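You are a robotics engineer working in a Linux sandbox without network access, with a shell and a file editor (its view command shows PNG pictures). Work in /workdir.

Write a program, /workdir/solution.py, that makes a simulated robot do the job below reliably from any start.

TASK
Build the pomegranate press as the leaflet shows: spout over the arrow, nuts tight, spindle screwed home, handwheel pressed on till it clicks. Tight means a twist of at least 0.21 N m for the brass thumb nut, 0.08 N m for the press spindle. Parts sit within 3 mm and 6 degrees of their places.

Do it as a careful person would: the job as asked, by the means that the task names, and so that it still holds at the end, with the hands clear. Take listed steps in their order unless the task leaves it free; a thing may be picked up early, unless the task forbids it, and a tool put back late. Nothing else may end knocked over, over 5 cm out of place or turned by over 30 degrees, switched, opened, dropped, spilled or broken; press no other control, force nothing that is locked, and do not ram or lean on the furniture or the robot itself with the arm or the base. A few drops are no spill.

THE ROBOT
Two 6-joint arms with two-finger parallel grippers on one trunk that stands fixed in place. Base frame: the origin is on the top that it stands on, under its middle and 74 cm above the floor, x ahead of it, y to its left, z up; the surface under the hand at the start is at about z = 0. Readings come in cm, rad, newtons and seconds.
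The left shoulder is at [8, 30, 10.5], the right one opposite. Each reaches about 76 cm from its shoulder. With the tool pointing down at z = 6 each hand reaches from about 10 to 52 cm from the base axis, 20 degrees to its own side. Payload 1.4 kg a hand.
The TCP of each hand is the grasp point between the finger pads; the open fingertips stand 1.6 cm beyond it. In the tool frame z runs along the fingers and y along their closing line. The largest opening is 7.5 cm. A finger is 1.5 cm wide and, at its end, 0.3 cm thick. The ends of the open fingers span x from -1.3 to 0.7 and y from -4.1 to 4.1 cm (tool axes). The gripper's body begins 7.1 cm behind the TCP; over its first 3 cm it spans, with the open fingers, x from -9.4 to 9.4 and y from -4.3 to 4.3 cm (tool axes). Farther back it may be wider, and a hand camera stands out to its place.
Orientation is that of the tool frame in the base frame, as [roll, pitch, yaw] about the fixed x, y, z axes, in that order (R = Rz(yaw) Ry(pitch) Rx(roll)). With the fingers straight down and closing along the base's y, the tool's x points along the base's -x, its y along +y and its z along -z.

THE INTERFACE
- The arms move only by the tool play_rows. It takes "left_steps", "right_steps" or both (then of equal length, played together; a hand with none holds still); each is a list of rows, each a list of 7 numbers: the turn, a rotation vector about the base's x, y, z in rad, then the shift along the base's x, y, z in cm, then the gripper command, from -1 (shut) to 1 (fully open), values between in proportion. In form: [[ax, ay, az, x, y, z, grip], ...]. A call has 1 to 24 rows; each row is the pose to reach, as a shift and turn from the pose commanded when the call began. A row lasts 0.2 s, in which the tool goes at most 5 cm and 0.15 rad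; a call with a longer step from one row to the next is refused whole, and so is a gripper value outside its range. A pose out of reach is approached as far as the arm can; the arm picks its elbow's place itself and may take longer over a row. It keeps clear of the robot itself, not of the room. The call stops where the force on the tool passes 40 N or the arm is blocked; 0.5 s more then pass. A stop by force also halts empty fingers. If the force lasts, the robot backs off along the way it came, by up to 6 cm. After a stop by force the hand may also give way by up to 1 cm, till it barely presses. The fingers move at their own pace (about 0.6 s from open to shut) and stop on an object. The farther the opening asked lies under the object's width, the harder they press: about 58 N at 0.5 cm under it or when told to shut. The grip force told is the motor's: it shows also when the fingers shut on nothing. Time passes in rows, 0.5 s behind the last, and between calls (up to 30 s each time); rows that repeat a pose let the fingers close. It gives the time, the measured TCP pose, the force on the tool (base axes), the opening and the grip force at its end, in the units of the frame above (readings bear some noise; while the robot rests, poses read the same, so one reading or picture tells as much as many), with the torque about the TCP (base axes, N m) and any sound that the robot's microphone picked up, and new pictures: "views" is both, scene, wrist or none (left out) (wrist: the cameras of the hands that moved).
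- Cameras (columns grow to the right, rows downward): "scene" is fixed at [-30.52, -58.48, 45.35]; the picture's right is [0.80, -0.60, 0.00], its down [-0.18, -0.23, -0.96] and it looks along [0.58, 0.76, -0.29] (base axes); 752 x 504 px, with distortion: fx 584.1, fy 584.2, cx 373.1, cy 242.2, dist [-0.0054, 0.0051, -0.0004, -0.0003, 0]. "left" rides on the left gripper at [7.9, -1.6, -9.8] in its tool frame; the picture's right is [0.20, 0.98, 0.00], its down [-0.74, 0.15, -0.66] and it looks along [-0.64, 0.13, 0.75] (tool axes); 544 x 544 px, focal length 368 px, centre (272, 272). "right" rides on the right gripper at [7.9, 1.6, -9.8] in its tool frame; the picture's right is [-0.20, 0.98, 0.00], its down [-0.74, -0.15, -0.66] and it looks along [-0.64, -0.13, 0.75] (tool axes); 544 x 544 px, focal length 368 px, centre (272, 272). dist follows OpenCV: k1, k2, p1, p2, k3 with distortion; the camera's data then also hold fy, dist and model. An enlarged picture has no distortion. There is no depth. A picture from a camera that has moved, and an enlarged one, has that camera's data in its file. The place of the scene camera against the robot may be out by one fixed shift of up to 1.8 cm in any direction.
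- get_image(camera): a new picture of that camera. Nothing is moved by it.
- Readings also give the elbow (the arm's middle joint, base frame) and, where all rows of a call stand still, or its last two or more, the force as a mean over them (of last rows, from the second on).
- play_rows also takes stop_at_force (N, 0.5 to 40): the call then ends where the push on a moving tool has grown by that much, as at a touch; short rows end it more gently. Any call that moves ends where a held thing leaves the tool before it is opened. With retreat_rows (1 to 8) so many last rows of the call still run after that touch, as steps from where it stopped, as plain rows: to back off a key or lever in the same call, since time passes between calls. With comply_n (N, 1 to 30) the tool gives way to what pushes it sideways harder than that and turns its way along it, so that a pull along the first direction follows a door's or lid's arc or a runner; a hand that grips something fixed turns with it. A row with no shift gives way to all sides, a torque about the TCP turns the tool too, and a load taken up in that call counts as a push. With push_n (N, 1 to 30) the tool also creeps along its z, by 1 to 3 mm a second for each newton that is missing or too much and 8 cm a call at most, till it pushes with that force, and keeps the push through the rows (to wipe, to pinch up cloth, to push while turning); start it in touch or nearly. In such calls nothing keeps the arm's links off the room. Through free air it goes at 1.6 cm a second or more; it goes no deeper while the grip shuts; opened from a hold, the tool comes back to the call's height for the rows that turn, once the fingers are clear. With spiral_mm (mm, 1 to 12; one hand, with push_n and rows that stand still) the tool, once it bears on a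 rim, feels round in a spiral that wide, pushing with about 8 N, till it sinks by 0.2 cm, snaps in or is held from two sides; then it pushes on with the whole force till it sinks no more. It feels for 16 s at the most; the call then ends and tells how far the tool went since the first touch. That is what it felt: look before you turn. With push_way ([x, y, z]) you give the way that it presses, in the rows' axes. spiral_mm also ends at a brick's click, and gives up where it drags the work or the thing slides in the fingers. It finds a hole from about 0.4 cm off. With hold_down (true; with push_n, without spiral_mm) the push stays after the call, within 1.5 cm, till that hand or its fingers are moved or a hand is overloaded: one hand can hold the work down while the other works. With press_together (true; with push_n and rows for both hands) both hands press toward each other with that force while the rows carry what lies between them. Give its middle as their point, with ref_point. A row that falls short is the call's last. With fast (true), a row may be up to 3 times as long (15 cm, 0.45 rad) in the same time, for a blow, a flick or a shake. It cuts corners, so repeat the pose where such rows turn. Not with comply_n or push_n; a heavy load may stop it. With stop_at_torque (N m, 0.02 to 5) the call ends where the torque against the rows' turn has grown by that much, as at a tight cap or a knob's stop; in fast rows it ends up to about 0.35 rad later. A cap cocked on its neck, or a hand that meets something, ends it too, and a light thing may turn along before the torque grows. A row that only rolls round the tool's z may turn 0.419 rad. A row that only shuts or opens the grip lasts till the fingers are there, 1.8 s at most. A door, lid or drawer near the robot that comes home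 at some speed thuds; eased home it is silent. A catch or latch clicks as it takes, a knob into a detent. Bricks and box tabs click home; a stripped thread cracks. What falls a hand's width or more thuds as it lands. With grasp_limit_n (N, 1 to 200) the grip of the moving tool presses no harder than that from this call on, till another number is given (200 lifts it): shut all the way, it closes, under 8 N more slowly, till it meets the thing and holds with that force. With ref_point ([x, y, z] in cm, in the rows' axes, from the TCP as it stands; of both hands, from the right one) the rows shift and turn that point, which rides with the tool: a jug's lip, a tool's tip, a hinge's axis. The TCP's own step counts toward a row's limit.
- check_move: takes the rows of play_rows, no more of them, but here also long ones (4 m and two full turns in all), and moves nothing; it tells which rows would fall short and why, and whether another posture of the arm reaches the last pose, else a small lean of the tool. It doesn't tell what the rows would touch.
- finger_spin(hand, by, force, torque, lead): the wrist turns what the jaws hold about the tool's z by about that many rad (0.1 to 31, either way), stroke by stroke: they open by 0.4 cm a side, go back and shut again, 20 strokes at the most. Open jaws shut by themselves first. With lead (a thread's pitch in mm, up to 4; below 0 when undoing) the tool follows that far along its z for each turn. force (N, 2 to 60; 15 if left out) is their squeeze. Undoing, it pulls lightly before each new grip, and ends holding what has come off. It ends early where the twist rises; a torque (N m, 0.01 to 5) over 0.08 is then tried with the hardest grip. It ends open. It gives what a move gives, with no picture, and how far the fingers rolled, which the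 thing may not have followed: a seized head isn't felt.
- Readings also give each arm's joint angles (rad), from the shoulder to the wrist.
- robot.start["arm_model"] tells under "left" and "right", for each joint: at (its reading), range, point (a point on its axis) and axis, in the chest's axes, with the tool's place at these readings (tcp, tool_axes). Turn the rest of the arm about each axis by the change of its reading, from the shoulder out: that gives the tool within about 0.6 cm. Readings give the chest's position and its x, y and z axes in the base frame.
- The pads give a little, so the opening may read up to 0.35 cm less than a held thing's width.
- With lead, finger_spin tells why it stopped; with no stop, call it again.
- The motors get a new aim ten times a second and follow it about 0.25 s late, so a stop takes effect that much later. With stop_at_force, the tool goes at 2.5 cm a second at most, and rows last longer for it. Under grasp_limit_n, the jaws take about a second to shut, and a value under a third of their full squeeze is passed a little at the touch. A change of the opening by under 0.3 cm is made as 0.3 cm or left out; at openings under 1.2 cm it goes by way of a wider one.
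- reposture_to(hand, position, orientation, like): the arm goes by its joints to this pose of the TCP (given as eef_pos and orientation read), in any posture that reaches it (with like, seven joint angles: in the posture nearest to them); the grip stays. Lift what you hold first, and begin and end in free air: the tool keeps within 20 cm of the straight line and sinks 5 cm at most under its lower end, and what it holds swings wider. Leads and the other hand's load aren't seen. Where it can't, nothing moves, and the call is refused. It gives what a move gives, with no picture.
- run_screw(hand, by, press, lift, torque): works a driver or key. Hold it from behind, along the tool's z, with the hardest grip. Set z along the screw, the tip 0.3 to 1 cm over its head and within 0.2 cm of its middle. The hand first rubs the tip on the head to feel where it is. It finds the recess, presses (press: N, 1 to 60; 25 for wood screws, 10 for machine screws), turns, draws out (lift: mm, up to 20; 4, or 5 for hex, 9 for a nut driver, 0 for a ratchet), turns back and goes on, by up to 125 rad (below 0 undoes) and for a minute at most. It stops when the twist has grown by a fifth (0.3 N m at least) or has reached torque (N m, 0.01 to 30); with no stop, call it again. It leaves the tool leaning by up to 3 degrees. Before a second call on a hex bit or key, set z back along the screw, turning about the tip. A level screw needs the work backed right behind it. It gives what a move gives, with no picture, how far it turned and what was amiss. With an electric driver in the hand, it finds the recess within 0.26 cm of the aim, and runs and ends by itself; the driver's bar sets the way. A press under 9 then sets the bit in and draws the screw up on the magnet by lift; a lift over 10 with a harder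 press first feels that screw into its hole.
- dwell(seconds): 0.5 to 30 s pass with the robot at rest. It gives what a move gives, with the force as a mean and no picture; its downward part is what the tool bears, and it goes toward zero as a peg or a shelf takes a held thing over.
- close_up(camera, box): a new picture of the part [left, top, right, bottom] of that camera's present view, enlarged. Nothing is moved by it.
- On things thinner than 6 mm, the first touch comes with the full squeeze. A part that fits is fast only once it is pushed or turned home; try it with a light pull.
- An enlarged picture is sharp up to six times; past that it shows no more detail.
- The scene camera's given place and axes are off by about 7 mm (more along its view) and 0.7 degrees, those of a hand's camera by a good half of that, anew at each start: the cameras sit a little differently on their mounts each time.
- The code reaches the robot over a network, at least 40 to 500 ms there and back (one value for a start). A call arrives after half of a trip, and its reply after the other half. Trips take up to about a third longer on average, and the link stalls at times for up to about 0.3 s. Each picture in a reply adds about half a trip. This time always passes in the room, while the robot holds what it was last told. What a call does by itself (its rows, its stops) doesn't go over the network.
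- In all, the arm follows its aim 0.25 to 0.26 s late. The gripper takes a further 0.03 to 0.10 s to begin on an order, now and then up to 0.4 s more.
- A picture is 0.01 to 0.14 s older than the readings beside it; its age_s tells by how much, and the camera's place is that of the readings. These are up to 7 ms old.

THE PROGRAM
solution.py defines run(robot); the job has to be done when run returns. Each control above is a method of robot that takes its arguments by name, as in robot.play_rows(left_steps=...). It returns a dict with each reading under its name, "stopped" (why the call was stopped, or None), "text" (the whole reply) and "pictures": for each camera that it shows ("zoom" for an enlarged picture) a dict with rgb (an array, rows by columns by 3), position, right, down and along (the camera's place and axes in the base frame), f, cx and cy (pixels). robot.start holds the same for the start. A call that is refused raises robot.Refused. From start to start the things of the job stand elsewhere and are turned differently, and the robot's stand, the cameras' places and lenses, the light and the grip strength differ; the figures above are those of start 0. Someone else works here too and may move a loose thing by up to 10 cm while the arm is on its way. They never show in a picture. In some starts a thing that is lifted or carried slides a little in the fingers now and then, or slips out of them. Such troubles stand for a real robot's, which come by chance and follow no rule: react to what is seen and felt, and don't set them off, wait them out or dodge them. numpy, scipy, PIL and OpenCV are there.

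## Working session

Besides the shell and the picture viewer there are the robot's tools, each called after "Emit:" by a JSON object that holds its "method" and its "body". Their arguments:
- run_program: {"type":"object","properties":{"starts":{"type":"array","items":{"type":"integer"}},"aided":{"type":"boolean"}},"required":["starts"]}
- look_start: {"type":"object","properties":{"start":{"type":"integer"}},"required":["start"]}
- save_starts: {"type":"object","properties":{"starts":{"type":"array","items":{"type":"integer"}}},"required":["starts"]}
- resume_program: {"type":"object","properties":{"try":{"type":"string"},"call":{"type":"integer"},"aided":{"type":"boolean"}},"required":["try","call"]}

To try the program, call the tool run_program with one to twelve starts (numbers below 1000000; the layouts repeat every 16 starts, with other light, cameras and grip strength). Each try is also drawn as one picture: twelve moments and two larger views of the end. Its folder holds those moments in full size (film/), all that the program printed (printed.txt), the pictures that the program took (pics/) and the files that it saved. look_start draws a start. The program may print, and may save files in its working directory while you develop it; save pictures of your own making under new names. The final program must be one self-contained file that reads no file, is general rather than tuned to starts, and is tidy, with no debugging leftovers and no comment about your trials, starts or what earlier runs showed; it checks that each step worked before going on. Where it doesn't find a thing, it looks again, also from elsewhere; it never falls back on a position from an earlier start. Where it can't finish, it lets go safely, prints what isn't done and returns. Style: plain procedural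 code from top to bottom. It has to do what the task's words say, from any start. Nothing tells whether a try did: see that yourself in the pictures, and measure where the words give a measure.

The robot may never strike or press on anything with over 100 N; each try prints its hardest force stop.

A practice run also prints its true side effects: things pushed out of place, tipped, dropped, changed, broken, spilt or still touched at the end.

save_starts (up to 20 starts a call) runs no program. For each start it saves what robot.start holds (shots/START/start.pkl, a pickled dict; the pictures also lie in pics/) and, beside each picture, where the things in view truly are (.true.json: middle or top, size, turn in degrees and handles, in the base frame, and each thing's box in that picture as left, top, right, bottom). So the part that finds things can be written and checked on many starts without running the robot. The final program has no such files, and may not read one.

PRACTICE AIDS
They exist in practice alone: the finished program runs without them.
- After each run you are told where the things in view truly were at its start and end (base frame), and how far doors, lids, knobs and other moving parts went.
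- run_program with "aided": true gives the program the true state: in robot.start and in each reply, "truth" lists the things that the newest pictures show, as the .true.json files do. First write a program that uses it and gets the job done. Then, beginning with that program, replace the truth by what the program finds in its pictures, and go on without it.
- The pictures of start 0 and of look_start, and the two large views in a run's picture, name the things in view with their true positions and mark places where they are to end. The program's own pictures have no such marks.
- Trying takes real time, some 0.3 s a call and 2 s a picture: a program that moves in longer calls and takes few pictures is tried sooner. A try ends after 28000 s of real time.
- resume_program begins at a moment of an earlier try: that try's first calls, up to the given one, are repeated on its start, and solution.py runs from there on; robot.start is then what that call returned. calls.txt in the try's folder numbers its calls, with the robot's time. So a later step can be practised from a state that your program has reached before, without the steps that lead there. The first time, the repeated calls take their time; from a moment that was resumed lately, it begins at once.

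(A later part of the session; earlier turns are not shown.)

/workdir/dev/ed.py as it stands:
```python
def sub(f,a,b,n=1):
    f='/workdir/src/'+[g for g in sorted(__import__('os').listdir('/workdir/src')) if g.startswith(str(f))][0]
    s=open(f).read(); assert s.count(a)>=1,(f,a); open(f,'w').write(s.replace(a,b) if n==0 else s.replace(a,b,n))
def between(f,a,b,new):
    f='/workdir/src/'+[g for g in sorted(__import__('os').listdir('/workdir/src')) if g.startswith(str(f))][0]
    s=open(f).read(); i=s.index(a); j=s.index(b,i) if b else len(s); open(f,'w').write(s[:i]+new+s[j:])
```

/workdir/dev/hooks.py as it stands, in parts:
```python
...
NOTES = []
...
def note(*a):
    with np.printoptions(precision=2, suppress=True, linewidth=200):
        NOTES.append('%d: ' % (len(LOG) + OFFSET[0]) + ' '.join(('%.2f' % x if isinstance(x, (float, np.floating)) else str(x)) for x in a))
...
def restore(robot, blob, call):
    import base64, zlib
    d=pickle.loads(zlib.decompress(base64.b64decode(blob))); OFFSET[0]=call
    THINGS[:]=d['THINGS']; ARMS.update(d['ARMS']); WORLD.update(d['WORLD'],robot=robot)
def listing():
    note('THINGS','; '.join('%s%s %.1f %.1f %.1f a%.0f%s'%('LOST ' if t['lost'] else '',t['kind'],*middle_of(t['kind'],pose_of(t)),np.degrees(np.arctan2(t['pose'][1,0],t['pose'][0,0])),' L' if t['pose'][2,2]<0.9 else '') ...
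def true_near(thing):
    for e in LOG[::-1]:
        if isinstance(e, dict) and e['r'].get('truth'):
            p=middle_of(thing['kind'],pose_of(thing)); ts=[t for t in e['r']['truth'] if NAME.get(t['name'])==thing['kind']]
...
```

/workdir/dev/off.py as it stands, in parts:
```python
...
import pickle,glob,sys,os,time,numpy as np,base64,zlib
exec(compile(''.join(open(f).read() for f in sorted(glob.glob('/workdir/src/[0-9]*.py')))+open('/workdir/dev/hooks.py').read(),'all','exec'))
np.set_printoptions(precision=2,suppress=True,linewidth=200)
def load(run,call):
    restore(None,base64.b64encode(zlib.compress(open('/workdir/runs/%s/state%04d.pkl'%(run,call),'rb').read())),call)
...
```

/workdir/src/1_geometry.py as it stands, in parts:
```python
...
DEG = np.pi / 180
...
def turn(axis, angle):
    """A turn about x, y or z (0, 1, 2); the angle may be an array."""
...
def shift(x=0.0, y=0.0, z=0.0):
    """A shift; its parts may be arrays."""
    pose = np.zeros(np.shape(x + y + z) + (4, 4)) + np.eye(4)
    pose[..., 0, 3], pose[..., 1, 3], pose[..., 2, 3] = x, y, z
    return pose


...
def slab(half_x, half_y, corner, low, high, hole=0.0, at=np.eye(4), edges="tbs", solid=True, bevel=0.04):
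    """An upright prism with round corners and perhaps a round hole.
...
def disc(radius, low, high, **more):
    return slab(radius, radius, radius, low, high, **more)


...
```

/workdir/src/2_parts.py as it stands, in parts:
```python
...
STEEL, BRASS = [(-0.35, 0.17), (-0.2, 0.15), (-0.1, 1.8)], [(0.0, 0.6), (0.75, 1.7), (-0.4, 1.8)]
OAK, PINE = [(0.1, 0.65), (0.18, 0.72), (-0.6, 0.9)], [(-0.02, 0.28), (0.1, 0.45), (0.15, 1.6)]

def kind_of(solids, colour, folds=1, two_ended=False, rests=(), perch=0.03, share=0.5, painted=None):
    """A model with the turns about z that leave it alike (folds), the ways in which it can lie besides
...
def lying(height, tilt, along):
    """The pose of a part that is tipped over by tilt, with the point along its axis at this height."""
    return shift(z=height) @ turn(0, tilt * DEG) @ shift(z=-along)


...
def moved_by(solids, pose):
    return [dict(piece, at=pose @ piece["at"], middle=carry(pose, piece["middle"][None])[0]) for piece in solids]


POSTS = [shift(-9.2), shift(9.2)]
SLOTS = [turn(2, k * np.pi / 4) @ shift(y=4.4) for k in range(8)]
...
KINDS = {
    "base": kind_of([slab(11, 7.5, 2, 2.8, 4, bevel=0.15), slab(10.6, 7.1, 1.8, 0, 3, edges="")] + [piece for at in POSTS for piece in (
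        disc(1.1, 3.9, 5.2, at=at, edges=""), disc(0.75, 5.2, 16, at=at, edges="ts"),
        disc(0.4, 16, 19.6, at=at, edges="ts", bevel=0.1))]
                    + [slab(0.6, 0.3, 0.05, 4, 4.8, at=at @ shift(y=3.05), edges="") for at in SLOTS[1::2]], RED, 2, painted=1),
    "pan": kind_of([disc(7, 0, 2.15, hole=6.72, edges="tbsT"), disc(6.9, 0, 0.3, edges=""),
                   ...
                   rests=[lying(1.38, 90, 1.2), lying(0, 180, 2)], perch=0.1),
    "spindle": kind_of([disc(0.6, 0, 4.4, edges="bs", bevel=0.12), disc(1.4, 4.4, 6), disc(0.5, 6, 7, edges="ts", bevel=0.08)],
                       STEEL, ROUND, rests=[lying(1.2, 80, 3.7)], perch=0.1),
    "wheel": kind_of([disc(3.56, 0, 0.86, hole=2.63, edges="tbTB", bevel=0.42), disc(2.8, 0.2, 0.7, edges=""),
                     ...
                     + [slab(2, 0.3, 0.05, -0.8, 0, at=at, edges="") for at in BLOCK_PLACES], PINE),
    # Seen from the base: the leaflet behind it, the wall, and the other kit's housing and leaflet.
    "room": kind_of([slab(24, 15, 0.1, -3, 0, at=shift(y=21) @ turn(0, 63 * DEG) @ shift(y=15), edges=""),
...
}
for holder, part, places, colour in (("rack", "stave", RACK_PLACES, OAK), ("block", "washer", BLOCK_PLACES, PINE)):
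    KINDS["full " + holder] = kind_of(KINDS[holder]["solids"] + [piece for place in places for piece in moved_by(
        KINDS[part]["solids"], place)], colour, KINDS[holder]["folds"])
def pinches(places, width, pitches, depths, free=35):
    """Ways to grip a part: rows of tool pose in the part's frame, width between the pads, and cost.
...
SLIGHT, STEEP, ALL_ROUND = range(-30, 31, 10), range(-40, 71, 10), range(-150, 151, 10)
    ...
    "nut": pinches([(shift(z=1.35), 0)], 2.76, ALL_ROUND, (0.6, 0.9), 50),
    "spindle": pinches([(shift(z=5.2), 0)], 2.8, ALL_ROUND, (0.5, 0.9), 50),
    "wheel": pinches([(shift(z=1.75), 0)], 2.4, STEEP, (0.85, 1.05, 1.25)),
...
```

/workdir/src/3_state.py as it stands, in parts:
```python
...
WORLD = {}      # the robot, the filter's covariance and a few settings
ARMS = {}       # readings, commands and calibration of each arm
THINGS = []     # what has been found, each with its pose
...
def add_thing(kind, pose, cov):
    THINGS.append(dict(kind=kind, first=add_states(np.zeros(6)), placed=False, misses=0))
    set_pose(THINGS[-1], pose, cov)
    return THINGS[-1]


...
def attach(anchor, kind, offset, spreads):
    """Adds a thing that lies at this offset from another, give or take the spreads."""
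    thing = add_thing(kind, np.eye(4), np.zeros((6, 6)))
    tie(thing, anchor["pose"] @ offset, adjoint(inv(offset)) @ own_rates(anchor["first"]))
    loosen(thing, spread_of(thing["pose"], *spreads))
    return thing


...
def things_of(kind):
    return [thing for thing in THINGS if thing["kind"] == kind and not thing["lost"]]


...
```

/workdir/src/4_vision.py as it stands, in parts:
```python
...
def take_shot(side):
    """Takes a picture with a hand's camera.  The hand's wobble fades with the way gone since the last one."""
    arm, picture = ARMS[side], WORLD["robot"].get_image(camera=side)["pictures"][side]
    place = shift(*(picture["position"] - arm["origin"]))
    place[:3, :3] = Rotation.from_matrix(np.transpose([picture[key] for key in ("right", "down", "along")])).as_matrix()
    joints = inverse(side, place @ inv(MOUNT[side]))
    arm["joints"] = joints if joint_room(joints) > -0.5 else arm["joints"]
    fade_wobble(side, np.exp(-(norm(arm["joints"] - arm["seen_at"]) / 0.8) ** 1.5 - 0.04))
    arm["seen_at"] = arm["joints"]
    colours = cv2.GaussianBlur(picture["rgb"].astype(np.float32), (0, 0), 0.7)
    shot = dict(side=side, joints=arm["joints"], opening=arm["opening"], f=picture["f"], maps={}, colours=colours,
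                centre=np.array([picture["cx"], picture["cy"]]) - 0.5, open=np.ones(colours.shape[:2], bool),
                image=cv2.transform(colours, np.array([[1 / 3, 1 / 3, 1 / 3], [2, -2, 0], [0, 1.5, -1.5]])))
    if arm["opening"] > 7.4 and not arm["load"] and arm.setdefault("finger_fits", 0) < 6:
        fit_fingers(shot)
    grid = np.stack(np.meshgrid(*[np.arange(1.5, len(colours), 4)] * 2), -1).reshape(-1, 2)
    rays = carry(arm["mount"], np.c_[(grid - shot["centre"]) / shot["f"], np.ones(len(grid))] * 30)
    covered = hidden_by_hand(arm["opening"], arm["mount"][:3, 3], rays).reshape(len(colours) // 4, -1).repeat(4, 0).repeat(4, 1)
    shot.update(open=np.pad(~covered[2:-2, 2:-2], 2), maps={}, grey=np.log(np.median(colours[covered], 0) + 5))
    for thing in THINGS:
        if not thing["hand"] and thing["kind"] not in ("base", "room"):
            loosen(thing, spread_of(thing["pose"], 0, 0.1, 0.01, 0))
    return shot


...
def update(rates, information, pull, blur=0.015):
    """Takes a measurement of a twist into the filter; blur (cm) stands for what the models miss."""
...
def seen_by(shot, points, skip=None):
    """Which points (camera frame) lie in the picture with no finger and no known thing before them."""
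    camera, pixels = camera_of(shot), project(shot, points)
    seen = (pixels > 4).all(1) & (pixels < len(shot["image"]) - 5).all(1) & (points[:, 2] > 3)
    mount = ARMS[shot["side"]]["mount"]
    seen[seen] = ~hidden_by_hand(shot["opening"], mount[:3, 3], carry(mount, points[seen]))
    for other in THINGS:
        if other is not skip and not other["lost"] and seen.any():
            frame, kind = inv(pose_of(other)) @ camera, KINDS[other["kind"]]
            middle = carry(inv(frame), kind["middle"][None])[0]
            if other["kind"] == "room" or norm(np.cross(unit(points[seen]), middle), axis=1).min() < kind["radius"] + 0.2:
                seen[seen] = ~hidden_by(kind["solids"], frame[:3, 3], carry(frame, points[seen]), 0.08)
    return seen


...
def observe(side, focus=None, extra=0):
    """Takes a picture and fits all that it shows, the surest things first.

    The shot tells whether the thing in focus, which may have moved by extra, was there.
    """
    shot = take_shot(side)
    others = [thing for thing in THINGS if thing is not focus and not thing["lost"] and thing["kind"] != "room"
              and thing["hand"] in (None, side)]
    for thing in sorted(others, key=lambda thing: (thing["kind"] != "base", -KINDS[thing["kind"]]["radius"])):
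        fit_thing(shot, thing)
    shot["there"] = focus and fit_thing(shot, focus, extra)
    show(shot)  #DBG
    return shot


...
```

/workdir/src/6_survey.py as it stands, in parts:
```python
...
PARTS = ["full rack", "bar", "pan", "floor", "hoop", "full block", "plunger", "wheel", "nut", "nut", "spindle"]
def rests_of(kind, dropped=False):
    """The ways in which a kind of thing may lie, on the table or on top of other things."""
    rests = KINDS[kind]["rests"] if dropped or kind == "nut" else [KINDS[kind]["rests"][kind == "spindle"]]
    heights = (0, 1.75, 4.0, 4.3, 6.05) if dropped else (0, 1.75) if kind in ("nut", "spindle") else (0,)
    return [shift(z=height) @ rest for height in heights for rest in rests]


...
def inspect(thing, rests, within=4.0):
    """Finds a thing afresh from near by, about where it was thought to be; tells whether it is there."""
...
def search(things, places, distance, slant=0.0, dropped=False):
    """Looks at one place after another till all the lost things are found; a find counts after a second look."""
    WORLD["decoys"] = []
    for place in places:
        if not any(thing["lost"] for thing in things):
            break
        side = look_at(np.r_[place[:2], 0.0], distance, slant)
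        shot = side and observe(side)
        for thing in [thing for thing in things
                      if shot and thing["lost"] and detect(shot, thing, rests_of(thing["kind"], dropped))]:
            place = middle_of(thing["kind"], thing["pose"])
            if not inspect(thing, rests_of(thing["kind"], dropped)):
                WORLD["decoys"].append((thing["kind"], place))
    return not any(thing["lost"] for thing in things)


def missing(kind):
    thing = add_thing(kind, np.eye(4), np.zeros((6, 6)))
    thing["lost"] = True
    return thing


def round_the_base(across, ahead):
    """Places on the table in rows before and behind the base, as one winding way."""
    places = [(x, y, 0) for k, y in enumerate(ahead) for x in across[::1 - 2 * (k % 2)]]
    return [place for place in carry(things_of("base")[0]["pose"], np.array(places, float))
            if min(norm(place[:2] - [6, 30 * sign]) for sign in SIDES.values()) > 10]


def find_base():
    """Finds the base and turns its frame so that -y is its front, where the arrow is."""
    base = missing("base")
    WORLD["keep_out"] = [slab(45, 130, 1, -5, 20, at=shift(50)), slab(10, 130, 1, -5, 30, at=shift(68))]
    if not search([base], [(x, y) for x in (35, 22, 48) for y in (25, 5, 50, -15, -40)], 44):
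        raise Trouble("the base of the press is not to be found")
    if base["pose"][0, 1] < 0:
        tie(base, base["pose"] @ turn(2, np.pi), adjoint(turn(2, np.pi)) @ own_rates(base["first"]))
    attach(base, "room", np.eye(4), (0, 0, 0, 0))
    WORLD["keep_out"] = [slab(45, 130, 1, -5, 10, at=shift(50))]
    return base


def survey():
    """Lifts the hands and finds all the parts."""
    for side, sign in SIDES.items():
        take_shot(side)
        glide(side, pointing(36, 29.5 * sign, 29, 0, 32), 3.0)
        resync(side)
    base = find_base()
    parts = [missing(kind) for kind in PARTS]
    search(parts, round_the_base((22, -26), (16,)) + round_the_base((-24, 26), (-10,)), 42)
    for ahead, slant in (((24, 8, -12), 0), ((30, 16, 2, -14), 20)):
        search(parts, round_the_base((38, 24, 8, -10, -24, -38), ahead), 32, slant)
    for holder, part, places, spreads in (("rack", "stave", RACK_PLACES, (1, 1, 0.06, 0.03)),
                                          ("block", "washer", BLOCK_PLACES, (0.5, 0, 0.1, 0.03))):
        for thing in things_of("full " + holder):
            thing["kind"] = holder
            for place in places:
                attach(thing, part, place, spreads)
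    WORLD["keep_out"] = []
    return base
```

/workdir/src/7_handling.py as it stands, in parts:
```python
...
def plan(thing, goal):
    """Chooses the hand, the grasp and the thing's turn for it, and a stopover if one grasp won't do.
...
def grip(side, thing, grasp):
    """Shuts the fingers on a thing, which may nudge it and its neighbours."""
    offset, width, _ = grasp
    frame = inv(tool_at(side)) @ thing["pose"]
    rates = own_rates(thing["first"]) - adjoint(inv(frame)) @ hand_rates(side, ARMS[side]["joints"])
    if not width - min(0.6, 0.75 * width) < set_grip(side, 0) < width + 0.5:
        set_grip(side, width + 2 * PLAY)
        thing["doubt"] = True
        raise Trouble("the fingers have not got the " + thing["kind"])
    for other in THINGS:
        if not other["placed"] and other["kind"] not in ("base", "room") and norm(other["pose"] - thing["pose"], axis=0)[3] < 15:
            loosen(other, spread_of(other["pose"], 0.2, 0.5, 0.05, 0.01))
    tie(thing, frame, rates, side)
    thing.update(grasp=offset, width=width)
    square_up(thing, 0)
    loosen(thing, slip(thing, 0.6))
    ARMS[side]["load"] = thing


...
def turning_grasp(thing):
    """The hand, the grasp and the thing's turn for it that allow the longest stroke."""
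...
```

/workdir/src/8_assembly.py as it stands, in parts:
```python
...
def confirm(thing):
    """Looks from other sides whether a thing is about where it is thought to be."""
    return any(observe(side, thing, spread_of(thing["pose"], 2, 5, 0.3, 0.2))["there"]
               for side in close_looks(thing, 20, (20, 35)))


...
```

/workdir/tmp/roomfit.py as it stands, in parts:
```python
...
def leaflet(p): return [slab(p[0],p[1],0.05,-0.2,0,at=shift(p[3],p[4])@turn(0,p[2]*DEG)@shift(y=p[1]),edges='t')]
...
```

View /workdir/tmp/m.png

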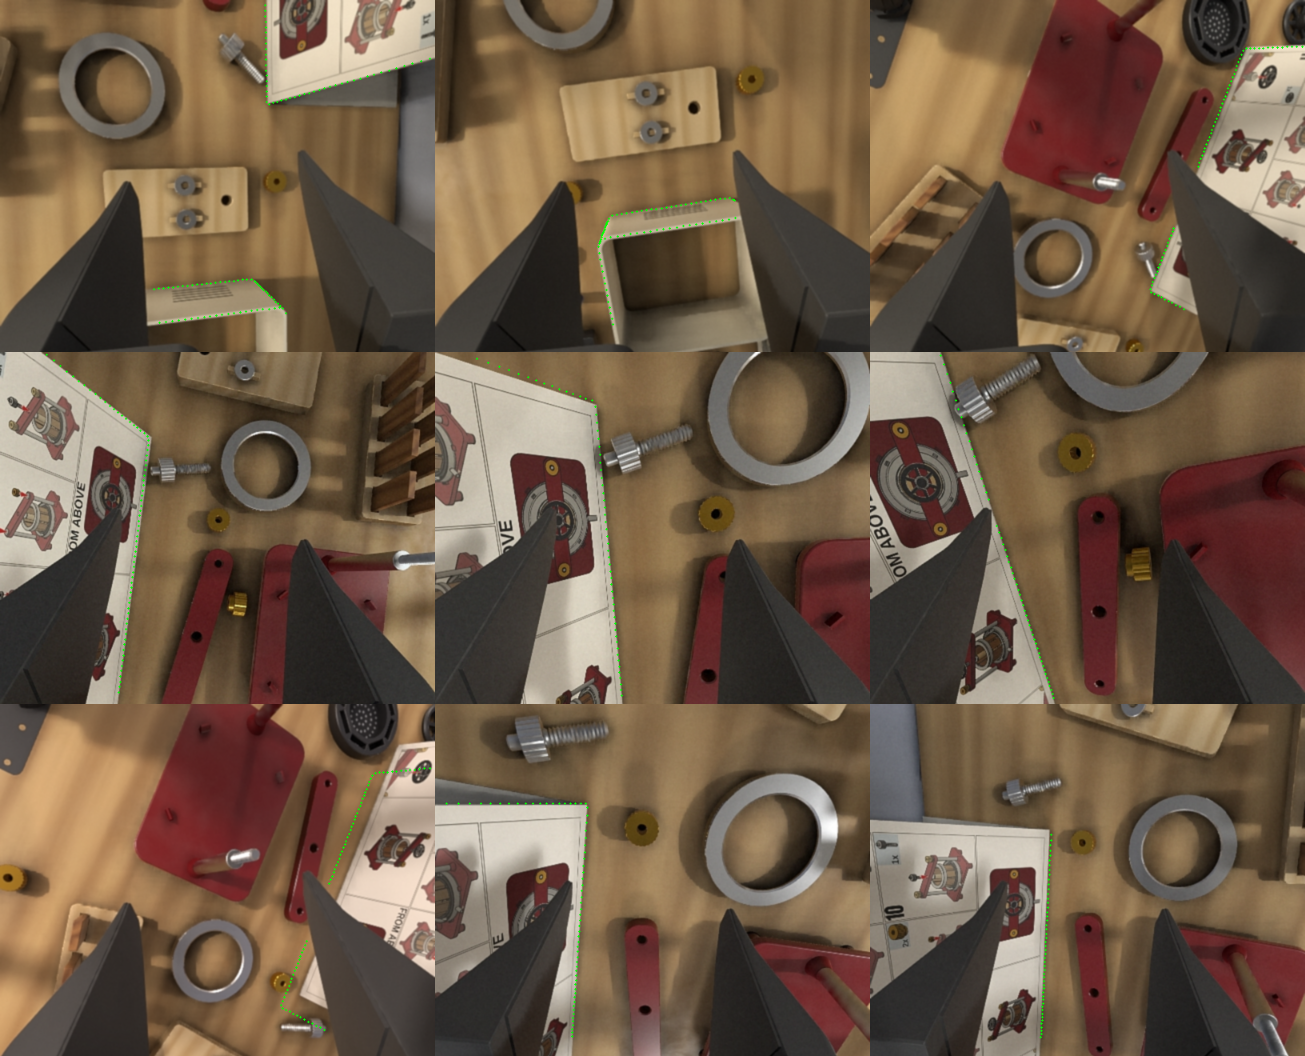

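```bash
cd /workdir; cat > tmp/p1.py <<'EOF'
exec(open('/workdir/dev/ed.py').read())
between(2,'    # Seen from the base: the leaflet','}\nfor holder','''    # What stands round the kit: its leaflet on a stand, and the wall with the other kit's housing and leaflet.
    "leaflet": kind_of([slab(21.2, 16, 0.05, -0.3, 0, at=turn(0, 61.5 * DEG) @ shift(y=16), edges="t")]
                       + [slab(21, 2, 0.1, 0, 1.8 * y - 4, at=shift(y=y), edges="") for y in (5, 9, 13, 17)], WHITE, painted=1),
    "housing": kind_of([slab(7.3, 8.2, 1.2, 0, 9.7)], WHITE, 2),
    "wall": kind_of([slab(110, 3, 0.1, 0, 70, at=shift(y=3), edges=""),
                     slab(25, 16, 0.1, -3, 0, at=shift(78, -20.5) @ turn(0, 61.5 * DEG) @ shift(y=16), edges="")], None),
''')
sub(2,'''OAK, PINE =''','''WHITE, BRIGHT_STEEL = [(-0.15, 0.25), (-0.15, 0.35), (0.3, 3)], [(-0.35, 0.22), (-0.2, 0.25), (-0.1, 1.8)]
OAK, PINE =''')
sub(2,'''kind_of([disc(0.6, 0, 4.4, edges="bs", bevel=0.12), disc(1.4, 4.4, 6), disc(0.5, 6, 7, edges="ts", bevel=0.08)],
                       STEEL, ROUND, rests=[lying(1.2, 80, 3.7)], perch=0.1),''','''kind_of([disc(0.54, 0, 4.4, edges="bs", bevel=0.12), disc(1.38, 4.4, 6), disc(0.5, 6, 7, edges="ts", bevel=0.08)],
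                       BRIGHT_STEEL, ROUND, rests=[lying(1.2, 80, 3.7)], perch=0.1, share=0.45),''')
sub(2,'''    "spindle": pinches([(shift(z=5.2), 0)], 2.8, ALL_ROUND, (0.5, 0.9), 50),''','''    "spindle": pinches([(shift(z=5.2), 0)], 2.8, ALL_ROUND, (0.5, 0.9, 1.2), 50)
               + pinches([(shift(z=z), 4 - z / 2) for z in (3.4, 2.2, 1.0)], 1.2, ALL_ROUND, (1.1, 1.35), 50),''')
sub(3,'placed=False, misses=0))','placed=False, fixed=False, misses=0))')
sub(4,'''thing["kind"] not in ("base", "room"):''','''not thing["fixed"] and thing["kind"] != "base":''')
sub(4,'''if other["kind"] == "room" or norm(''','''if kind["radius"] > 20 or norm(''')
sub(4,'''thing is not focus and not thing["lost"] and thing["kind"] != "room"
''','''thing is not focus and not thing["lost"] and not thing["fixed"]
''')
sub(7,'''other["kind"] not in ("base", "room") and''','''not other["fixed"] and other["kind"] != "base" and''')
sub(6,'''kind in ("nut", "spindle") else''','''kind == "nut" else''')
sub(6,'''            if not inspect(thing, rests_of(thing["kind"], dropped)):
''','''            if not (confirm(thing) if thing["kind"] == "base" else inspect(thing, rests_of(thing["kind"], dropped))):
                thing["lost"] = True
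''')
between(6,'''    attach(base, "room"''','def survey','''    return base


''')
sub(6,'''    parts = [missing(kind) for kind in PARTS]
''','''    attach(base, "wall", shift(y=42.3), (0, 0, 0, 0))["fixed"] = True
    scenery = [attach(base, "leaflet", shift(y=22.6), (0.5, 0.7, 2, 0.05)), attach(base, "housing", shift(51.6, 12.4), (0, 1, 0.7, 0.1))]
    WORLD["keep_out"] = [slab(45, 130, 1, -5, 10, at=shift(50))] + [
        piece for aside in (-3.5, 3.5) for piece in moved_by(KINDS["leaflet"]["solids"], scenery[0]["pose"] @ shift(aside))]
    parts = [missing(kind) for kind in PARTS]
''')
sub(6,'''    for ahead, slant in (((24, 8, -12), 0), ((30, 16, 2, -14), 20)):
        search(parts, round_the_base((38, 24, 8, -10, -24, -38), ahead), 32, slant)
''','''    for thing in scenery:
        thing["fixed"] = True
    for ahead, slant in (((26, 10, -10), 0), ((32, 18, 2, -14), 20)):
        search(parts, round_the_base((38, 24, 8, -10, -24, -38), ahead), 32, slant, slant > 0)
''')
EOF
python tmp/p1.py; grep -n '"room"' src/*; sed -i "s/not in('stave','washer','room')/not in('stave','washer','wall')/" dev/hooks.py
python - <<'EOF'
s=open('/workdir/dev/hooks.py').read()
s=s.replace("""THINGS[:]=d['THINGS']; ARMS.update(d['ARMS']); WORLD.update(d['WORLD'],robot=robot)
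""","""THINGS[:]=d['THINGS']; ARMS.update(d['ARMS']); WORLD.update(d['WORLD'],robot=robot)
    for t in THINGS: t.setdefault('fixed',False); t.setdefault('misses',0)
    for t in things_of('room'):
        t['lost']=True; t['kind']='wall'; b=things_of('base')[0]
        for k,o in (('wall',shift(y=42.3)),('leaflet',shift(-1.2,22.6)),('housing',shift(51.6,12.4))): attach(b,k,o,(0,0,0,0))['fixed']=True
""")
open('/workdir/dev/hooks.py','w').write(s)
EOF
cat > tmp/s10.py <<'EOF'
exec(open('/workdir/dev/off.py').read())
def state(run): return int(sorted(glob.glob(f'/workdir/runs/{run}/state*.pkl'))[0][-8:-4])
for run in ['017_start32','017_start34']+['021_start%d'%s for s in (19,21,24,25,26,28,29)]:
    load(run,state(run)); NOTES[:]=[]; base=things_of('base')[0]; t0=time.time()
    dx={'25':1.7,'34':3.5,'19':0,'28':0,'26':2}.get(run[-2:],-1.2); things_of('leaflet')[0]['pose']=base['pose']@shift(dx,22.6)
    for k,z in (('pan',4),('floor',4.4),('hoop',10.8),('plunger',6.2),('bar',16)): things_of(k)[0].update(pose=base['pose']@shift(z=z),placed=True)
    for t,s in zip(things_of('stave'),SLOTS): t.update(pose=base['pose']@shift(z=4.8)@s,placed=True)
    out=[]
    for k,goal in (('nut',POSTS[0]@shift(z=18.68)),('nut',POSTS[1]@shift(z=18.68)),('spindle',shift(z=16.6)),('wheel',shift(z=20.6))):
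        ts=[t for t in things_of(k) if not t['placed']]
        if not ts: continue
        t=ts[0]
        try: plan(t,base['pose']@goal)
        except Trouble as e: note('plan TROUBLE',e)
        t.update(pose=base['pose']@goal,placed=True)
        if k=='spindle':
            for z in (16.6,14.6): t['pose']=base['pose']@shift(z=z); turning_grasp(t)
    print(run,'%.0fs'%(time.time()-t0)); print('\n'.join(n for n in NOTES))
EOF
python tmp/s10.py
```

```text
src/7_handling.py:418:    note("stroke", LOG[-1]["r"].get("t"), thing["pose"][2, 3], "room", first / DEG, last / DEG, "turned", turned / DEG, stopped, true_near(thing), globals()["last"](side))  #DBG
017_start32 22s
89: plan nut 0 2.17 1.23 grasp [0.   0.52 0.   0.15 0.   1.95] False
89: plan nut 0 2.14 0.97 grasp [ 0.   -0.52  0.   -0.52  0.    2.09] False
89: plan spindle 1 5.13 1.84 grasp [0.   0.87 0.   0.64 0.   5.84] [40.35 11.07  0.56]
89: turning 0 [ 0.   -0.7   0.   -0.47  0.    5.45] 4.00
89: turning 0 [ 0.   -0.52  0.   -0.42  0.    5.53] 4.00
89: plan wheel 0 2.02 1.11 grasp [ 0.   -0.52  0.   -0.51  0.    2.44] False
017_start34 5s
57: plan nut 1 2.64 1.05 grasp [ 0.   -0.7   0.   -0.64  0.    1.99] False
57: plan nut 1 2.23 1.29 grasp [0.   0.7  0.   0.26 0.   1.92] False
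57: plan spindle 1 2.16 1.14 grasp [ 0.   -1.22  0.   -0.54  0.    5.18] False
57: turning 1 [ 0.   -1.05  0.   -0.53  0.    5.28] 5.00
57: turning 0 [ 0.   -0.87  0.   -0.51  0.    5.37] 5.00
57: plan wheel 0 2.00 1.02 grasp [ 0.   -0.52  0.   -0.51  0.    2.44] False
021_start19 4s
71: plan nut 0 2.43 1.46 grasp [ 0.   -0.52  0.   -0.52  0.    2.09] False
71: plan nut 0 2.34 0.99 grasp [0.   0.7  0.   0.26 0.   1.92] False
71: plan spindle 0 2.83 1.58 grasp [0.   0.87 0.   0.64 0.   5.84] False
71: turning 0 [ 0.   -0.7   0.   -0.47  0.    5.45] 4.00
71: turning 0 [ 0.   -0.52  0.   -0.42  0.    5.53] 4.00
71: plan wheel 0 2.32 1.35 grasp [ 0.   -0.7   0.   -0.62  0.    2.34] False
021_start21 4s
77: plan nut 0 1.95 1.04 grasp [0.   0.7  0.   0.26 0.   1.92] False
77: plan nut 0 2.37 0.95 grasp [ 0.   -0.52  0.   -0.52  0.    2.09] False
77: plan spindle 0 2.35 1.27 grasp [0.   0.87 0.   0.25 0.   5.67] False
77: turning 0 [ 0.   -0.87  0.   -0.51  0.    5.37] 4.00
77: turning 0 [ 0.   -0.7   0.   -0.47  0.    5.45] 4.00
77: plan wheel 0 4.08 2.69 grasp [ 0.   -0.87  0.   -0.94  0.    2.57] False
021_start24 3s
90: plan nut 0 1.98 0.96 grasp [0.   0.7  0.   0.26 0.   1.92] False
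90: plan nut 0 1.93 0.85 grasp [ 0.   -0.7   0.   -0.52  0.    1.7 ] False
90: plan spindle 0 3.72 2.12 grasp [-0.   -1.75 -0.   -0.46  0.    4.92] False
90: turning 0 [ 0.   -0.7   0.   -0.47  0.    5.45] 4.00
90: turning 0 [ 0.   -1.05  0.   -0.53  0.    5.28] 5.00
90: plan TROUBLE the hand cannot get at the wheel
021_start25 5s
46: plan nut 0 2.11 1.12 grasp [0.   0.7  0.   0.26 0.   1.92] False
46: plan TROUBLE the hand cannot get at the nut
46: plan spindle 1 3.92 2.20 grasp [-0.   -1.75 -0.   -0.46  0.    4.92] False
46: turning 0 [ 0.   -1.05  0.   -0.53  0.    5.28] 5.00
46: turning 0 [ 0.   -0.7   0.   -0.47  0.    5.45] 5.00
46: plan wheel 0 1.98 0.95 grasp [ 0.   -0.52  0.   -0.51  0.    2.44] False
021_start26 5s
51: plan nut 1 2.46 0.74 grasp [ 0.   -0.7   0.   -0.64  0.    1.99] False
51: plan nut 1 1.84 0.78 grasp [0.   0.7  0.   0.26 0.   1.92] False
51: plan spindle 1 1.60 0.87 grasp [ 0.   -0.7   0.   -0.47  0.    5.45] False
51: turning 1 [ 0.   -1.05  0.   -0.53  0.    5.28] 5.00
51: turning 0 [ 0.   -0.87  0.   -0.51  0.    5.37] 5.00
51: plan wheel 0 2.07 1.10 grasp [ 0.   -0.52  0.   -0.51  0.    2.44] False
021_start28 20s
131: plan nut 0 1.72 0.80 grasp [0.   0.7  0.   0.26 0.   1.92] False
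131: plan spindle 1 12.35 5.48 grasp [-0.   -2.09 -0.   -1.2   0.    2.77] [36.37  6.04  0.56]
131: turning 0 [ 0.   -0.7   0.   -0.47  0.    5.45] 4.00
131: turning 0 [ 0.   -0.52  0.   -0.42  0.    5.53] 4.00
131: plan wheel 0 2.12 1.15 grasp [ 0.   -0.52  0.   -0.51  0.    2.44] False
021_start29 27s
50: plan nut 0 1.68 0.89 grasp [ 0.   -0.52  0.   -0.45  0.    1.78] False
50: plan TROUBLE the hand cannot get at the nut
50: plan spindle 1 5.85 2.29 grasp [0.   1.05 0.   1.04 0.   5.79] [37.24  8.94  0.56]
50: turning 0 [ 0.   -0.7   0.   -0.47  0.    5.45] 4.00
50: turning 0 [ 0.   -0.52  0.   -0.42  0.    5.53] 4.00
50: plan wheel 0 2.01 1.10 grasp [ 0.   -0.52  0.   -0.51  0.    2.44] False
```

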